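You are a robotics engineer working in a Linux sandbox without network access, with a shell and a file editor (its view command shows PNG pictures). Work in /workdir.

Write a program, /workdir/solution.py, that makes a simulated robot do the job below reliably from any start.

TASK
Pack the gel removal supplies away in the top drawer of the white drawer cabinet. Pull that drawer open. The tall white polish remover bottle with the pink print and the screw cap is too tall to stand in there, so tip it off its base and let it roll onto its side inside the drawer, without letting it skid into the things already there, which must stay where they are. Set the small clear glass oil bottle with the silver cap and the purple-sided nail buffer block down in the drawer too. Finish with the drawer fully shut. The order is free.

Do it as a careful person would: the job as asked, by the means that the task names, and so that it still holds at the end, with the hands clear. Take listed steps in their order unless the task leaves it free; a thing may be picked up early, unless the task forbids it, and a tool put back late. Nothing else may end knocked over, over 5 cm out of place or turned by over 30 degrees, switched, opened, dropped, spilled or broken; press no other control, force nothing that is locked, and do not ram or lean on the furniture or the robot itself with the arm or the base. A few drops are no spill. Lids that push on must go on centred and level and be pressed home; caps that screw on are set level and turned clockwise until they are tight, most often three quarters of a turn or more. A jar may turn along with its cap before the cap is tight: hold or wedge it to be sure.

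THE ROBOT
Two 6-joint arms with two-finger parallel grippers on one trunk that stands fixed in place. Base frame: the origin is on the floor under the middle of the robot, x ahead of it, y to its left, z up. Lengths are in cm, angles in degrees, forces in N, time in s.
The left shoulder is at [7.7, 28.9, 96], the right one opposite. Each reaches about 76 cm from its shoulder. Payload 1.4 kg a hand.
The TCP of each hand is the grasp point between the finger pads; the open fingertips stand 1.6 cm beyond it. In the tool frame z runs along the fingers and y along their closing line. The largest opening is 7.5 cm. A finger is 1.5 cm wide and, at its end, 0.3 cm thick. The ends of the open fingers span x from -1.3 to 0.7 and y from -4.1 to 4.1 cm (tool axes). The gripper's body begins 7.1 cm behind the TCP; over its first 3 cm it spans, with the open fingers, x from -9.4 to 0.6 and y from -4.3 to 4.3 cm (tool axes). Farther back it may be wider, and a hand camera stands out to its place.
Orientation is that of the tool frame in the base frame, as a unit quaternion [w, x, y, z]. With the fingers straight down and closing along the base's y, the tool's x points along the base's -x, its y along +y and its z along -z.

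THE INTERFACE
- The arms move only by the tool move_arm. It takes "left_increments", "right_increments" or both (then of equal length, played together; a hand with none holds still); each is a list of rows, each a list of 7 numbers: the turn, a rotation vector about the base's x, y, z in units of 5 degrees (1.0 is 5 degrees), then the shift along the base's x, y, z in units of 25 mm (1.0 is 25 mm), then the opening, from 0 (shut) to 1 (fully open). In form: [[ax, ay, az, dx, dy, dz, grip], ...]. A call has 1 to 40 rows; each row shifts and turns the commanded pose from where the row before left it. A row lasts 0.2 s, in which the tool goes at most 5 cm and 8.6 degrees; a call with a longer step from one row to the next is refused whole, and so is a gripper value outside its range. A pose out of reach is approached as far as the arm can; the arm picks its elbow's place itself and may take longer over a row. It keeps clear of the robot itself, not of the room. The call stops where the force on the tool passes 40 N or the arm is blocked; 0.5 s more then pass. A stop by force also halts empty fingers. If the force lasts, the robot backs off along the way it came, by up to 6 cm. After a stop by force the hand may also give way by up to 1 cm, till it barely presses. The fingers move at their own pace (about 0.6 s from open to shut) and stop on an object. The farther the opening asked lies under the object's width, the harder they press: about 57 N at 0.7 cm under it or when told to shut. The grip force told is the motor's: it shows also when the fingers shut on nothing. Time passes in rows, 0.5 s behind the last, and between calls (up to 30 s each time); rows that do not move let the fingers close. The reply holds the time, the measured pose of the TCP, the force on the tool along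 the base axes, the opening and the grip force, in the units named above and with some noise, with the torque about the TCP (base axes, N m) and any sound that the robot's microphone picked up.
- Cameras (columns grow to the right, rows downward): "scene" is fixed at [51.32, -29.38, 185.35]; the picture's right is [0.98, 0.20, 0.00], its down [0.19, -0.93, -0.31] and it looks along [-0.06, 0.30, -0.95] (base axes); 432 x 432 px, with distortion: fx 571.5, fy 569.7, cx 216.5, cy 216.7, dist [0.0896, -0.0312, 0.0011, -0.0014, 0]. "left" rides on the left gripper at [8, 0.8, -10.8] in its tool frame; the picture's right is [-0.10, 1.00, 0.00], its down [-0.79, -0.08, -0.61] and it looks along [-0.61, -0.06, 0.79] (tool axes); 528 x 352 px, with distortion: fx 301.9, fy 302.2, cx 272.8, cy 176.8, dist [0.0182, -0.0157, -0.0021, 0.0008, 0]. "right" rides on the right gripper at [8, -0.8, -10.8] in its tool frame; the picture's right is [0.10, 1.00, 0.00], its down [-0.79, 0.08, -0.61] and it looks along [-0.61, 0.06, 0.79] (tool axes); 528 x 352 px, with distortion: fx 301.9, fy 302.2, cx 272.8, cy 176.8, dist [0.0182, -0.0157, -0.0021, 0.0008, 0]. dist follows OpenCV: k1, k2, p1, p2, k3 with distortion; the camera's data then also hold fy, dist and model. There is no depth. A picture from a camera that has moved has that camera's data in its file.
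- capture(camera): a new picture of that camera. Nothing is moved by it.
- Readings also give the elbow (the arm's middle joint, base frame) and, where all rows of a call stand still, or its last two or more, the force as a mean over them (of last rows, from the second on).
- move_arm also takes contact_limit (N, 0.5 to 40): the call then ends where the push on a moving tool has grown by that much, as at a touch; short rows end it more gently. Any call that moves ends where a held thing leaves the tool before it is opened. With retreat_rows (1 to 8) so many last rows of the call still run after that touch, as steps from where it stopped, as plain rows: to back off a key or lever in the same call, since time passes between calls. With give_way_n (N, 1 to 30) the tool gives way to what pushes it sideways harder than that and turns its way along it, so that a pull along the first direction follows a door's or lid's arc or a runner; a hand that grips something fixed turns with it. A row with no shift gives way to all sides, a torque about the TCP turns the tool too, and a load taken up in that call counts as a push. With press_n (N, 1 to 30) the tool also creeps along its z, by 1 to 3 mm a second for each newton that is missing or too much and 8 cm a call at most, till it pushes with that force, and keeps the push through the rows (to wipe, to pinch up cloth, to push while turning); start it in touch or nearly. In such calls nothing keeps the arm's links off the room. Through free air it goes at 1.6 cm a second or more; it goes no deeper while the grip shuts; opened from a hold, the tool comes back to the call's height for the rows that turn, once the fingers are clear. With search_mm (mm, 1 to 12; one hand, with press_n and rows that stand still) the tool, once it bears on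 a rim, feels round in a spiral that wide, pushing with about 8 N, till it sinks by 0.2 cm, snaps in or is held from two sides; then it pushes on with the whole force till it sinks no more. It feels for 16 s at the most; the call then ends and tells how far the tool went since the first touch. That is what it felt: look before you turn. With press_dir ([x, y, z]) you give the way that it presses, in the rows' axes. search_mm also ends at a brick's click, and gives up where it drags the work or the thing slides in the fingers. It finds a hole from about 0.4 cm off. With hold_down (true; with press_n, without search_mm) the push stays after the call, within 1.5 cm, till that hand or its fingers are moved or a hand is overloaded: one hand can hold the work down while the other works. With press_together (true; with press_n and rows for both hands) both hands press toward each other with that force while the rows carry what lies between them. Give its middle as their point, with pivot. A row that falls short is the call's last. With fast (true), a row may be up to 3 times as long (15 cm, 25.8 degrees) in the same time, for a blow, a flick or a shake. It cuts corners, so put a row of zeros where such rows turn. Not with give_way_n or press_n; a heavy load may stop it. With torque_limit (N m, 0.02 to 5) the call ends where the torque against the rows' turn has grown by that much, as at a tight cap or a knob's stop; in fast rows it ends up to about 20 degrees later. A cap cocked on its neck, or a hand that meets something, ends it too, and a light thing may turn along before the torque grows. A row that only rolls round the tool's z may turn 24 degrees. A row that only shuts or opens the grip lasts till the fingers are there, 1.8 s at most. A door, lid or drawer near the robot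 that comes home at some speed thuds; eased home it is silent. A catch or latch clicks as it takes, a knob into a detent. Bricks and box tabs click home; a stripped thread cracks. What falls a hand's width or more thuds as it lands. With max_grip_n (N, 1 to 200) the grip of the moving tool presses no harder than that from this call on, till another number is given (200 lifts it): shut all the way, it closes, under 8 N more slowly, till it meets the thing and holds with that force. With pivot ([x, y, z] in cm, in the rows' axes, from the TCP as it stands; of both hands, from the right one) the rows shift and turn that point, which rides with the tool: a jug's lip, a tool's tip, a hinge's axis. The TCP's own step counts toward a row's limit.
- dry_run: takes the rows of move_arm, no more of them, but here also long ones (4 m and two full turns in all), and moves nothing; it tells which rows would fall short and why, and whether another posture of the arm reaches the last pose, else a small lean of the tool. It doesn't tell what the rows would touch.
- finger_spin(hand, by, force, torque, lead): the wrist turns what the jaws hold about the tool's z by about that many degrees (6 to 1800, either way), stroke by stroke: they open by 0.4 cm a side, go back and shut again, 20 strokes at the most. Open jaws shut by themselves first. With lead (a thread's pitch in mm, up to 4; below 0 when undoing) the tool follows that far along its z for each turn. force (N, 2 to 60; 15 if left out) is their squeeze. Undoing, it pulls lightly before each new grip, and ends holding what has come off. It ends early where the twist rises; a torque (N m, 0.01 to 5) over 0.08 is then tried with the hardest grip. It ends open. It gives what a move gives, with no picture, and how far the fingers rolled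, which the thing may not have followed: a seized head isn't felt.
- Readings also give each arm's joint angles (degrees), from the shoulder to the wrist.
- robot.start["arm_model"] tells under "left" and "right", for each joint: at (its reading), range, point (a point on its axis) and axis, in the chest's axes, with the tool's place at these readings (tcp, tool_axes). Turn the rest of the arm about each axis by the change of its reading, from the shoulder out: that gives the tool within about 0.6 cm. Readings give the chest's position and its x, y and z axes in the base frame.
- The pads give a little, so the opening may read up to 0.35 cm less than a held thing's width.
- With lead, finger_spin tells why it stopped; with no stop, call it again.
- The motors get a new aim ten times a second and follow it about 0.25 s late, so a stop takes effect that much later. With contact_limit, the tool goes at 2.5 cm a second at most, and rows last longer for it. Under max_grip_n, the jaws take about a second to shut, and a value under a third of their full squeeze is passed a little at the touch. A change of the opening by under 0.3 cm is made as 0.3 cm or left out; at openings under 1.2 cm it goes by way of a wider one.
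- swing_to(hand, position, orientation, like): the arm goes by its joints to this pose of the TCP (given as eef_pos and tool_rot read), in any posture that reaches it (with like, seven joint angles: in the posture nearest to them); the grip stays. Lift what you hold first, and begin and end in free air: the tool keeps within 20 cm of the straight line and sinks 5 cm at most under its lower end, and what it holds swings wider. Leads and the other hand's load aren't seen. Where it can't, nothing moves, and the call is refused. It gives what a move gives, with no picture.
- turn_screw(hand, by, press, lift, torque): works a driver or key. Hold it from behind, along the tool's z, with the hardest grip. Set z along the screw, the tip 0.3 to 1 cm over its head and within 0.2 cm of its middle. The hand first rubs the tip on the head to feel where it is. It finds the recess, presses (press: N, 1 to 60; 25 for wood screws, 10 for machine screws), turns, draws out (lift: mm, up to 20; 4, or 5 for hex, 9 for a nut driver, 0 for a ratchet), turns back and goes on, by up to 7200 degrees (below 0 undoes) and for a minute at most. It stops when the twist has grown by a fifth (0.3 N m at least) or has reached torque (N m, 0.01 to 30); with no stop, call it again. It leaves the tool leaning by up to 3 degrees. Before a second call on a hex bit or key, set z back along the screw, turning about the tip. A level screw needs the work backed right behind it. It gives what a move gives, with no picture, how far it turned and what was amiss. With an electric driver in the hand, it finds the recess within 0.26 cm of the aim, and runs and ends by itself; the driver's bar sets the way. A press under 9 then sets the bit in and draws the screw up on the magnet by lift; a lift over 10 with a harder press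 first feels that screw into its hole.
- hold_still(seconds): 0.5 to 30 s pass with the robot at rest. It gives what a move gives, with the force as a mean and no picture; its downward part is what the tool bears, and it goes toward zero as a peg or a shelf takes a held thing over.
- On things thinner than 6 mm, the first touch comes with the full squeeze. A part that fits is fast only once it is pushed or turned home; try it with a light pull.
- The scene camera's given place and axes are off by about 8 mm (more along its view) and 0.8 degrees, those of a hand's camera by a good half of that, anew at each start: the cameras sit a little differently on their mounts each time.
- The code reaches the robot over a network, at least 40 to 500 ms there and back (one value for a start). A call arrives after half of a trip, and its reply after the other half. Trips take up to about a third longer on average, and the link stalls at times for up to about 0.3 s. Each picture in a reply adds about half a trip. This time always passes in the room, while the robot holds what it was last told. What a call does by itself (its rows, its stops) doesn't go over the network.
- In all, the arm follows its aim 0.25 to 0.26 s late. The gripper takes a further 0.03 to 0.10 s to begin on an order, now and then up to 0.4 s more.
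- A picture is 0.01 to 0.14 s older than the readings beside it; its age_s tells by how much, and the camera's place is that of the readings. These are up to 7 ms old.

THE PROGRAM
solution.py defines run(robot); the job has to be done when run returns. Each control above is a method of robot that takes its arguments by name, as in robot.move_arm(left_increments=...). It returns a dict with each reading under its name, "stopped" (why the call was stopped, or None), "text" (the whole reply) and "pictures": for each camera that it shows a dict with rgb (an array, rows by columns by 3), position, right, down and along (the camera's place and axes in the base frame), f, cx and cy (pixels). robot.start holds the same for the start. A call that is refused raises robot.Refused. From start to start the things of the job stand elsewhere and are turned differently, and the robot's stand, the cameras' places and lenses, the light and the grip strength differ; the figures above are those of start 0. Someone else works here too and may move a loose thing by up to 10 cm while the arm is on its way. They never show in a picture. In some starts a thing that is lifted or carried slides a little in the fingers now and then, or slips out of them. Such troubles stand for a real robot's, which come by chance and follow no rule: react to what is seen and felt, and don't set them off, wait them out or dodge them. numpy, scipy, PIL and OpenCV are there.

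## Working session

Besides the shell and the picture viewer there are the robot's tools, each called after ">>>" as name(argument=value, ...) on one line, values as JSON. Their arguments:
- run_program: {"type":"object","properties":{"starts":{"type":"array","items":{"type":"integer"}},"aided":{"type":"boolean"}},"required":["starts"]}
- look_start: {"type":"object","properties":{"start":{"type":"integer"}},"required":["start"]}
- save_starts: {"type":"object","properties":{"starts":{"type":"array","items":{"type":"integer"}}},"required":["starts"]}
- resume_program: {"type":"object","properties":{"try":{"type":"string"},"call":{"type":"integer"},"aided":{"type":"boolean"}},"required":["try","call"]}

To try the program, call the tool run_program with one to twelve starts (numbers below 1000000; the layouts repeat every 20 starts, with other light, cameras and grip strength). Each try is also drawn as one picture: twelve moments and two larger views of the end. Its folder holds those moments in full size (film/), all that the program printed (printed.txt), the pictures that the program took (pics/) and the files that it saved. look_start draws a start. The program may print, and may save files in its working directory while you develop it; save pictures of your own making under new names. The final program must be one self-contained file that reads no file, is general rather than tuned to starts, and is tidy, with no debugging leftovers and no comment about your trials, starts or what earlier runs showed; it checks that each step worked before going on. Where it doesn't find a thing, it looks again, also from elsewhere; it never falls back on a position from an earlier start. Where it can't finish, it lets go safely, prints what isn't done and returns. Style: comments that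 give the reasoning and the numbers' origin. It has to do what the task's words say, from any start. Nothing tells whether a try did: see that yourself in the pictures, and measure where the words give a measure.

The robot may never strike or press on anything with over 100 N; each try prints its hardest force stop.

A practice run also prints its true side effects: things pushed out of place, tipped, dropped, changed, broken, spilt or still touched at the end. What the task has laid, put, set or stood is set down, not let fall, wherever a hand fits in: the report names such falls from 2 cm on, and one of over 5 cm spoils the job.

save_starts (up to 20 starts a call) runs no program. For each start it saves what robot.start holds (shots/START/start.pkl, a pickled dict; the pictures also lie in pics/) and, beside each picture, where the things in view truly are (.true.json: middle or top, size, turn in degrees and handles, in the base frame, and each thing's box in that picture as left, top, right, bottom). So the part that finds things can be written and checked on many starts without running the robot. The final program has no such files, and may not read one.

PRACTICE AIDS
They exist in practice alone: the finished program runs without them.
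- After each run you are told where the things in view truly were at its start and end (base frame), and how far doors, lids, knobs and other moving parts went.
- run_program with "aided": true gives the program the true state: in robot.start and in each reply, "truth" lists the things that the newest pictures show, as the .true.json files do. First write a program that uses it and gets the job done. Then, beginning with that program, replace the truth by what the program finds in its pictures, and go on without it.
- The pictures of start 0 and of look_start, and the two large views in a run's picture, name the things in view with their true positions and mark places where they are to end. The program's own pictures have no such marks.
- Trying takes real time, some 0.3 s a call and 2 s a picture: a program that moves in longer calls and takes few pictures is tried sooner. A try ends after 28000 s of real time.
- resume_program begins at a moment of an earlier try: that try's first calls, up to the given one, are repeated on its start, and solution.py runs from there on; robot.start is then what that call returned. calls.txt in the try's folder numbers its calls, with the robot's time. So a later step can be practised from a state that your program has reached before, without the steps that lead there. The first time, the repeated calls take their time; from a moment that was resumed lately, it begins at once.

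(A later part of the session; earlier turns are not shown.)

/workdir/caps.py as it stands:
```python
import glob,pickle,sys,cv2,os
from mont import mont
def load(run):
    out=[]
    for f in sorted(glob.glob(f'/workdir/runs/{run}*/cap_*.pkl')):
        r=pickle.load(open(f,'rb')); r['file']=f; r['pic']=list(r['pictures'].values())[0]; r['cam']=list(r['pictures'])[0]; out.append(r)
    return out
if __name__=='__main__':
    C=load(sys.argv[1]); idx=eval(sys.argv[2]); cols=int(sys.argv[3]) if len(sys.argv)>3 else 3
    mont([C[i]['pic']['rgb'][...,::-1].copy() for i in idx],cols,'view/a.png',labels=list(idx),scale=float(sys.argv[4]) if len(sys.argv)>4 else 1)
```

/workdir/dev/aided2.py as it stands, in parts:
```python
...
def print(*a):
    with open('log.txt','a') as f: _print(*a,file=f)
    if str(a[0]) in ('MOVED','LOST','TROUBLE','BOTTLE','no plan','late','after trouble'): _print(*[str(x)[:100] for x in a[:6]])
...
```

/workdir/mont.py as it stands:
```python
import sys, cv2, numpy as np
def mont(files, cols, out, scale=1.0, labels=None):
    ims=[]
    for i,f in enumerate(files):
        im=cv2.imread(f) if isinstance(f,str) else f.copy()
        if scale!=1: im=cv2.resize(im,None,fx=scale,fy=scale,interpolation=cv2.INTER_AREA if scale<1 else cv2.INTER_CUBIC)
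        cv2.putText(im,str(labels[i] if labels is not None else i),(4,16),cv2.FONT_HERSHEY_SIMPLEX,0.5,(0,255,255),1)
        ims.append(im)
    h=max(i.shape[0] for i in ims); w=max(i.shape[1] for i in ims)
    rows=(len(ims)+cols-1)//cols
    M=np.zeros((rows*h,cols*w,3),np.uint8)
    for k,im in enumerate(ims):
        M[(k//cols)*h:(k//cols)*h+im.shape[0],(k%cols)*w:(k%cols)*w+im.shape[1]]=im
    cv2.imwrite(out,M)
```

```bash
cd /workdir && grep -v "^chest\|joints allow\|^right_" runs/018_start15/log.txt | cut -c1-200 | sed -n '8,75p' | cut -c1-175; python3 -c "
from caps import load
C=load('018_start15')
print([(i,c['tag']) for i,c in enumerate(C)])"
```

```text
41.9 left open at [-36.55  -0.62  60.42] err [ 0.75 -0.12 -0.28] slack [-0.08  0.08 -0.06] F [-1.6, 2.3, 1.7] gap 3.58 0.1 
view left drawer 2.7
pull 34.92 contents [('nail brush', array([13.14,  3.96, 58.2 ]), [9.5, 3.6, 3.4], -37.0), ('nail buffer', array([17.1 , -6.51, 57.2 ]), [3.6, 2.6, 1.3], -40.0), ('nail buffer
59.3 left at at [13.82 36.04 79.09] err [-0.01  0.3   0.19] slack [-0.    0.   -0.02] F [-0.5, 1.5, 1.5] gap 7.48 0.2 
62.6 left grip at [13.68 35.94 78.39] err [-0.04  0.13 -0.51] slack [-0.    0.   -0.02] F [-4.0, -3.6, 0.6] gap 4.55 16.6 
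64.5 left lifted at [13.49 35.74 83.01] err [-0.03 -0.15 -0.89] slack [0.02 0.1  0.6 ] F [1.4, 1.0, -4.4] gap 4.54 16.8 
   true-thought [-0.21 -1.22 -0.08] 91
put at [-5.  36.7 78.4] 0.06467325574571639 tool z [ 0.04 -0.07 -1.  ]
68.4 left above at [-5.21 35.38 87.69] err [ 0.1  -0.15  0.3 ] slack [-0.05  0.21  0.39] F [-1.7, -0.4, -2.1] gap 4.54 17.0 
   true-thought [-0.21 -0.37 -0.04] 86
74.6 left touch at [-5.12 35.58 78.3 ] err [ 0.02  0.06 -0.09] slack [0.02 0.22 0.41] F [-1.0, -3.1, 8.9] gap 4.53 17.2 
77.3 left released at [-5.08 35.5  78.38] err [ 0.1   0.03 -0.01] slack [-0.    0.   -0.02] F [-0.5, -0.6, 0.8] gap 6.83 0.2 
now at [-5.37 36.35 78.3 ]
90.8 left at at [-5.81 35.18 78.83] err [ 0.03 -0.03  0.03] slack [0.02 0.1  0.17] F [0.5, -1.5, 1.7] gap 7.5 0.1 
94.0 left grip at [-6.1  35.43 78.69] err [-0.36 -0.06 -0.11] slack [0.02 0.1  0.17] F [1.7, -0.5, 0.4] gap 4.32 17.2 
96.0 left lifted at [-5.96 35.08 83.66] err [-0.01 -0.21 -0.14] slack [0.02 0.25 0.27] F [0.2, 1.0, -3.9] gap 4.31 16.4 
   true-thought [0.16 0.35 0.09] 90
put at [-13.92   7.5   63.35] 1.294787507496669 tool z [-0.    0.71 -0.71]
106.2 left above at [-14.     6.86  72.95] err [ 0.04 -0.13 -0.51] slack [-0.    0.34  0.63] F [-2.8, 1.7, 0.6] gap 4.31 15.9 
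   true-thought [1.   0.7  0.03] 3
112.3 left touch at [-13.89   7.06  64.43] err [-0.02  0.09 -0.03] slack [0.04 0.34 0.67] F [-2.8, 1.2, 3.8] gap 4.29 16.4 
115.0 left released at [-13.89   7.25  64.49] err [-0.16  0.23  0.03] slack [0.02 0.1  0.17] F [-0.7, 0.3, 0.2] gap 6.79 0.1 
now at [-12.37   7.57  63.3 ]
tip left [ 0.41  0.41 -0.82]
134.0 left tipped at [-8.33  7.48 69.  ] err [ 0.09 -0.03  0.1 ] slack [-0.06  0.04  0.02] F [-3.8, -0.2, 2.2] gap 1.69 0.0 ['heard: thud']
view left lying 2.1
BOTTLE [-12.37   7.57  63.3 ] -> [-3.96  6.65 58.9 ] axis [1.   0.04 0.  ]
149.0 left at desk at [-13.05  47.89  78.18] err [-0.09  0.56  0.58] slack [-0.02  0.04  0.15] F [0.1, -2.9, 10.3] gap 7.19 0.2 
150.5 left at at [-13.09  47.96  78.25] err [-0.17  0.58  0.65] slack [-0.02  0.04  0.15] F [-0.3, -4.7, 4.9] gap 7.19 0.0 
155.9 left grip at [-12.61  48.19  78.14] err [0.01 1.08 0.54] slack [-0.02  0.04  0.15] F [1.1, 1.2, 3.0] gap 1.04 8.2 
157.9 left lifted at [-13.41  47.38  82.64] err [ 0.01 -0.06  0.04] slack [-0.03  0.08  0.12] F [0.1, 0.4, -2.1] gap 1.04 7.6 
   true-thought [ 0.19 -0.77  1.16] 92
LOST
TROUBLE lost inger_gap: 7.5
after trouble [-15.77  43.63  76.65] False
TROUBLE the left arm was stopped: out of reach _finger_gap: 7.5
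after trouble [-15.77  43.63  76.65] False
180.8 left at desk at [-14.98  43.08  81.4 ] err [0.97 0.18 3.52] slack [0.44 0.11 0.2 ] F [2.1, 0.5, 2.2] gap 7.08 0.1 ['left hand out of reach, approached as far as the arm 
182.0 left at at [-14.95  42.99  81.09] err [1.06 0.14 3.21] slack [0.44 0.11 0.2 ] F [-2.2, -2.0, 0.6] gap 7.08 0.0 
187.3 left grip at [-14.87  43.01  80.92] err [1.1  0.21 3.04] slack [0.44 0.11 0.2 ] F [-0.2, -1.5, -0.4] gap 0.0 14.6 
188.9 left lifted at [-15.7   43.5   82.85] err [ 0.17 -0.03 -0.03] slack [0.32 0.13 0.22] F [2.3, 0.7, -2.1] gap 0.0 14.8 
   true-thought [ 0.91  0.23 -1.98] 0
LOST
TROUBLE lost _finger_gap: 7.5
after trouble [-15.77  43.63  76.65] False
200.8 left at desk at [-14.86  43.02  81.5 ] err [1.1  0.22 3.62] slack [0.31 0.1  0.14] F [1.3, 0.1, 1.7] gap 7.17 0.0 ['left hand out of reach, approached as far as the arm 
201.8 left at at [-14.86  43.02  81.5 ] err [1.1  0.22 3.62] slack [0.31 0.1  0.14] F [0.5, 0.0, 2.2] gap 7.17 0.1 ['left hand out of reach, approached as far as the arm can: 
207.3 left grip at [-15.08  43.13  81.34] err [0.87 0.14 3.46] slack [0.31 0.1  0.14] F [0.8, 0.8, 0.3] gap 0.0 17.0 
208.7 left lifted at [-15.75  43.6   82.76] err [ 0.06 -0.   -0.12] slack [0.27 0.11 0.23] F [2.8, 2.7, -0.8] gap 0.0 17.3 
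   true-thought [ 0.79  0.11 -1.46] 0
LOST
TROUBLE lost _finger_gap: 7.5
after trouble [-15.77  43.63  76.65] False
220.6 left at desk at [-15.02  43.13  81.59] err [0.91 0.19 3.71] slack [0.2  0.12 0.17] F [0.7, 0.0, 2.1] gap 7.21 0.0 ['left hand out of reach, approached as far as the arm 
221.8 left at at [-15.05  43.11  81.52] err [0.9  0.15 3.64] slack [0.2  0.12 0.17] F [0.0, -2.0, 1.0] gap 7.21 0.0 
227.3 left grip at [-15.16  43.25  81.42] err [0.73 0.17 3.54] slack [0.2  0.12 0.17] F [0.6, 0.7, -0.3] gap 0.0 11.1 
228.7 left lifted at [-15.71  43.74  83.22] err [-0.01  0.13  0.34] slack [ 0.21  0.04 -0.06] F [3.0, 2.1, -1.6] gap 0.0 10.8 
   true-thought [ 0.68 -0.01 -1.84] 0
LOST
TROUBLE lost _finger_gap: 7.5
after trouble [-15.77  43.63  76.65] False
240.5 left at desk at [-14.99  43.18  81.44] err [0.9  0.24 3.56] slack [ 0.12  0.01 -0.19] F [0.5, -0.9, 1.2] gap 7.18 0.0 ['left hand out of reach, approached as far as the 
241.2 left at at [-14.99  43.18  81.44] err [0.9  0.24 3.56] slack [ 0.12  0.01 -0.19] F [1.8, -0.7, 1.2] gap 7.18 0.1 ['left hand out of reach, approached as far as the arm c
246.8 left grip at [-15.07  43.15  81.33] err [0.86 0.17 3.45] slack [ 0.12  0.01 -0.19] F [0.3, -0.4, 0.9] gap 0.0 14.7 
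248.2 left lifted at [-16.07  43.62  82.59] err [-0.18 -0.21 -0.29] slack [0.24 0.16 0.01] F [1.2, 0.4, -2.6] gap 0.0 15.2 
   true-thought [ 1.06  0.36 -1.31] 0
LOST
TROUBLE lost _finger_gap: 7.5
[(0, 'init'), (1, 'parked'), (2, 'cab'), (3, 'desk0'), (4, 'desk1'), (5, 'prehandle'), (6, 'drawer'), (7, 'opened'), (8, 'pre_pol'), (9, 'pre2_pol'), (10, 'held_pol'), (11, 'carried_pol'), (12, 'put_pol'), (13, 'pre_pol'), (14, 'pre2_pol'), (15, 'held_pol'), (16, 'carried_pol'), (17, 'put_pol'), (18, 'pretip0'), (19, 'pretip'), (20, 'lying'), (21, 'pre_nai'), (22, 'pre2_nai'), (23, 'held_nai'), (24, 'trouble'), (25, 'lost'), (26, 'lost'), (27, 'pre_nai'), (28, 'trouble'), (29, 'lost'), (30, 'lost'), (31, 'pre_nai'), (32, 'pre2_nai'), (33, 'held_nai'), (34, 'trouble'), (35, 'lost'), (36, 'lost'), (37, 'pre_nai'), (38, 'pre2_nai'), (39, 'held_nai'), (40, 'trouble'), (41, 'lost'), (42, 'lost'), (43, 'pre_nai'), (44, 'pre2_nai'), (45, 'held_nai'), (46, 'trouble'), (47, 'lost'), (48, 'lost'), (49, 'pre_nai'), (50, 'pre2_nai'), (51, 'held_nai'), (52, 'trouble'), (53, 'lost'), (54, 'lost'), (55, 'pre_oil'), (56, 'pre2_oil'), (57, 'pre_oil'), (58, 'pre2_oil'), (59, 'trouble'), (60, 'lost'), (61, 'lost'), (62, 'pre_oil'), (63, 'pre2_oil'), (64, 'held_oil'), (65, 'carried_oil'), (66, 'put_oil'), (67, 'pre_oil'), (68, 'pre2_oil'), (69, 'held_oil'), (70, 'carried_oil'), (71, 'put_oil'), (72, 'packed'), (73, 'pushed'), (74, 'shut'), (75, 'end')]
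```

```bash
cd /workdir && python3 caps.py 018_start15 '[21,22,23,25,55,56]' 3 1; python3 -c "
from caps import load
C=load('018_start15')
for i in (21,22,23,25,27,32,52,55,56,57,58,59): 
  c=C[i]; print(i,c['tag'],c['left_eef_pos'],c['left_tool_rot'],c['left_joint angles'],[(t['name'][:6],t['centre'],t['yaw'],t['tilt']) for t in c['truth'] if (t['name']=='nail buffer' and t['size'][1]==2.7) or 'cuticle' in t['name']])
"; grep "out of reach" runs/018_start15/log.txt | head -3 | cut -c100-400; grep -A3 -B6 TROUBLE runs/018_start14/log.txt | cut -c1-170
```

```text
21 pre_nai [11.56, 53.03, 86.65] [0.002, -0.031, 1.0, 0.002] [-67.0, 1.8, 0.0, 129.6, 48.2, 89.9, -63.4] [('cuticl', [4.1, 56.7, 78.6], -45.0, 0), ('nail b', [11.7, 53.1, 76.6], 94.0, 0)]
22 pre2_nai [11.35, 52.93, 81.51] [-0.002, -0.036, 0.999, -0.005] [-67.3, 9.5, 0.0, 135.2, 35.9, 90.0, -63.1] [('cuticl', [4.1, 56.7, 78.6], -45.0, 0), ('nail b', [11.7, 53.1, 76.6], 94.0, 0)]
23 held_nai [11.41, 53.02, 82.64] [0.005, -0.038, 0.999, 0.01] [-67.2, 6.4, 0.0, 135.3, 37.1, 90.0, -62.8] [('cuticl', [4.1, 56.7, 78.6], -45.0, 0), ('nail b', [11.9, 51.2, 82.3], -78.0, 92)]
25 lost [11.33, 52.71, 90.78] [0.005, -0.039, 0.999, 0.008] [-67.2, -3.3, 0.0, 124.4, 57.8, 89.9, -62.8] [('cuticl', [4.1, 56.7, 78.6], -45.0, 0), ('nail b', [12.4, 48.7, 76.6], 102.0, 0)]
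27 pre_nai [14.83, 49.06, 86.57] [-0.129, -0.103, 0.986, -0.017] [-50.7, 11.2, 0.0, 124.0, 56.8, 99.0, -37.8] [('cuticl', [4.1, 56.7, 78.6], -45.0, 0), ('nail b', [12.4, 48.7, 76.6], 102.0, 0)]
32 pre2_nai [13.47, 48.91, 81.87] [-0.128, -0.102, 0.986, -0.013] [-52.6, 15.7, 0.0, 131.5, 44.1, 99.7, -39.8] [('cuticl', [4.1, 56.7, 78.6], -45.0, 0), ('nail b', [12.4, 48.7, 76.6], 102.0, 0)]
52 trouble [12.19, 48.48, 82.59] [-0.132, -0.101, 0.986, -0.013] [-54.1, 12.7, 0.0, 133.5, 45.1, 100.3, -41.4] [('cuticl', [4.1, 56.7, 78.6], -45.0, 0), ('nail b', [12.4, 48.7, 76.6], 102.0, 0)]
55 pre_oil [4.29, 56.46, 87.93] [-0.002, -0.379, 0.925, -0.005] [-87.2, 10.2, 0.0, 117.1, 53.3, 90.0, -42.7] [('cuticl', [4.1, 56.7, 78.6], -45.0, 0), ('nail b', [12.4, 48.7, 76.6], 102.0, 0)]
56 pre2_oil [4.81, 56.51, 82.86] [0.017, -0.386, 0.922, -0.011] [-87.6, 15.7, 0.0, 123.0, 41.5, 87.7, -42.1] [('cuticl', [8.3, 53.3, 77.7], 148.0, 90), ('nail b', [12.4, 48.7, 76.6], 102.0, 0)]
57 pre_oil [6.22, 54.75, 86.62] [0.05, 0.943, -0.278, 0.174] [-105.3, 21.3, 0.0, 113.2, 61.2, 76.1, 39.9] [('cuticl', [8.3, 53.3, 77.7], 148.0, 90), ('nail b', [12.4, 48.7, 76.6], 102.0, 0)]
58 pre2_oil [7.57, 53.54, 81.8] [0.048, 0.945, -0.277, 0.167] [-103.1, 24.3, 0.0, 121.9, 48.5, 76.2, 42.4] [('cuticl', [8.3, 53.3, 77.7], 148.0, 90), ('nail b', [12.4, 48.7, 76.6], 102.0, 0)]
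59 trouble [9.03, 53.08, 82.97] [0.044, 0.945, -0.275, 0.172] [-100.9, 20.8, 0.0, 123.6, 49.4, 74.9, 44.8] [('cuticl', [8.5, 53.6, 77.7], 156.0, 90), ('nail b', [13.2, 48.8, 76.6], 94.0, 0)]

5, 2.2] gap 7.08 0.1 ['left hand out of reach, approached as far as the arm can: row 3 (row 3: the arm would meet']
1, 1.7] gap 7.17 0.0 ['left hand out of reach, approached as far as the arm can: row 3 (row 3: the arm would meet']
now at [-9.   -5.7  57.15]
195.2 left at at [-16.23  53.64  78.83] err [-0.23 -0.16 -0.17] slack [-0.08  0.01 -0.14] F [-8.5, -2.6, 0.4] gap 7.07 0.1 
198.8 left grip at [-16.13  53.62  78.66] err [-0.13 -0.18 -0.34] slack [-0.08  0.01 -0.14] F [-3.0, -1.5, 1.4] gap 3.5 16.6 
200.8 left lifted at [-16.31  53.76  83.44] err [-0.31 -0.04 -0.56] slack [0.13 0.04 0.25] F [0.2, -0.7, -2.7] gap 3.5 16.1 
   true-thought [-0.03 -0.55 -0.08] 1
put at [-16.6    7.5   60.15] 4.081110089654212 tool z [-0.15 -0.08 -0.99]
TROUBLE the left arm was stopped: stopped in row 12 (left hand): the held thing left the tool; the commanded pose is now the measured one ght_elbow: [5.6, -29.82, 122.32]
left joints allow a turn about the tool's z of: [70.0, -170.0]
chest position: [0.01, -0.01, 96.01]
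chest axes: [[1.0, 0.0, 0.0], [0.0, 1.0, 0.0], [0.0, 0.0, 1.0]]
```

View /workdir/view/a.png

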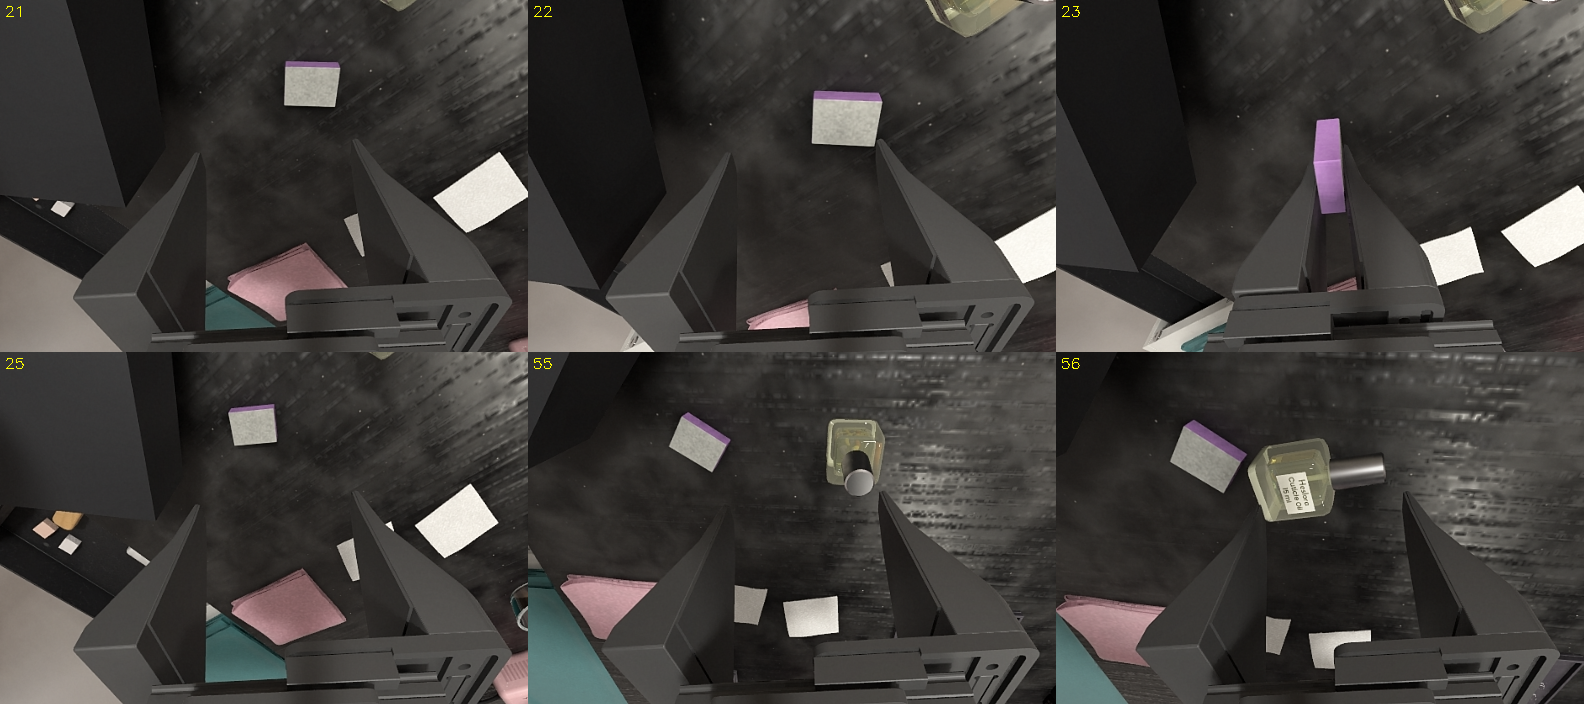

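```bash
cd /workdir
cat dev/t5.py; python3 - <<'EOF'
from caps import load
from mont import mont
ims=[]
for r in ['016_start1','016_start3','017_start5','017_start11','018_start15','018_start13']:
    C=load(r)
    ims+=[[c for c in C if c['tag']==t][-1]['pic']['rgb'][...,::-1] for t in ('cab','prehandle','drawer','shut')]
mont(ims,4,'view/a.png',scale=.75)
EOF
```

```text
import sys; sys.path[:0]=['dev','.']
from cam import *; from caps import load; from mont import mont
from scipy.optimize import least_squares
from scipy.ndimage import map_coordinates, gaussian_filter
import copy
np.set_printoptions(precision=2,suppress=True,linewidth=150)
C=load('004'); idx=[0,1,2,3,4,5,6,7,8]
o=np.array([64,-18,0.])
FM=np.zeros((352,528),np.uint8)
cv2.fillPoly(FM,[np.array([[183,128],[197,132],[176,292],[272,300],[272,352],[0,352],[0,300],[45,235],[150,170]]),np.array([[345,145],[362,143],[470,245],[515,310],[490,352],[340,352]])],1)
def lines(d):
    uf,z0,pitch,w,W,zt=d
    L=[]
    for k in range(7): L.append(([uf,-w+.5,z0-k*pitch],[uf,w-.5,z0-k*pitch],'r'))
    for sg in (-1,1): L.append(([uf,sg*w,z0],[uf,sg*w,z0-6*pitch],'r'))
    L.append(([uf,W,zt],[uf,W,8],'s')); L.append(([uf,-W,zt],[uf,-W,8],'s')); L.append(([uf,-W,zt],[uf,W,zt],'s'))
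    P=[];D=[];T=[]
    for a,b,t in L:
        a=np.array(a);b=np.array(b)
        for f in np.linspace(0,1,30): P.append(a+f*(b-a));D.append((b-a)/np.linalg.norm(b-a));T.append(t)
    return np.array(P)+o,np.array(D),np.array(T)
def corr(i,x):
    v=copy.copy(V[i]); t=np.array(C[i]['right_eef_pos']); r=Rot.from_rotvec(np.radians(x[:3])).as_matrix()
    v.pos=t+r@(v.pos-t)+x[3:]; v.R=r@v.R; return v
V={i:View(C[i]['pic']) for i in idx}
G={i:gaussian_filter(np.log(V[i].rgb.mean(-1)+10),0.7) for i in idx}
d=np.array([4.0,67.3,10.2,15.5,17.6,69.3]); X=np.zeros((len(idx),6))
for rng in [14,12,9,6,4,3,2,2]:
    obs=[]
    for k,i in enumerate(idx):
        v=corr(i,X[k]); P,D,T=lines(d); uv=v.proj(P); t=v.proj(P+D*.1)-uv; t/=np.linalg.norm(t,axis=1)[:,None]; n=np.c_[-t[:,1],t[:,0]]
        ok=(uv[:,0]>5)&(uv[:,0]<522)&(uv[:,1]>5)&(uv[:,1]<346)&((P-v.pos)@v.R[:,2]>3)
        ok[ok]&=FM[uv[ok,1].astype(int),uv[ok,0].astype(int)]==0
        s=np.arange(-rng,rng+.01,.25)
        def samp(off): 
            return np.mean([map_coordinates(G[i],(uv[:,None]+t[:,None]*a+n[:,None]*(s+off)[None,:,None])[...,::-1].transpose(2,0,1),order=1,mode='nearest') for a in (-4,-2,0,2,4)],0)
        a,b,c=samp(-2),samp(0),samp(2)
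        resp=np.where((T=='r')[:,None],np.minimum(a,c)-b,np.abs(samp(.75)-samp(-.75)))
        j=resp.argmax(1); ok&=resp.max(1)>0.03
        if rng>6: ok&=(T=='r')|(np.arange(len(T))//30==9)
        obs.append((ok,uv+n*s[j][:,None],n))
    def res(p):
        d=p[:6];X=p[6:].reshape(-1,6);P,_,_=lines(d);r=[]
        for k,i in enumerate(idx):
            ok,m,n=obs[k]; e=((corr(i,X[k]).proj(P[ok])-m[ok])*n[ok]).sum(1); sc=max(.5,rng/5); r.append(np.sign(e)*np.sqrt(np.log1p((e/sc)**2)))
        r.append((X[:,:3]/4).ravel()); r.append((X[:,3:]/.4).ravel())
        r.append([(d[1]-d[2]*0.5-62.2)/30])
        return np.concatenate(r)
    p=least_squares(res,np.r_[d,X.ravel()],max_nfev=25).x; d=p[:6];X=p[6:].reshape(-1,6)
print(d)
ims=[]
for k,i in enumerate(idx):
    Rt=Rot.from_quat(np.roll(C[i]['right_tool_rot'],-1)).as_matrix()
    print(i,X[k],'tool',X[k,:3]@Rt,X[k,3:]@Rt,C[i]['right_joint angles'])
    im=V[i].rgb[...,::-1].copy(); P,_,_=lines(d)
    for u in corr(i,X[k]).proj(P[obs[k][0]]): cv2.circle(im,tuple((u*16).astype(int)),10,(0,0,255),-1,shift=4)
    ims.append(im)
mont([ims[i] for i in (0,2,3,6,7,8)],3,'view/a.png')
```

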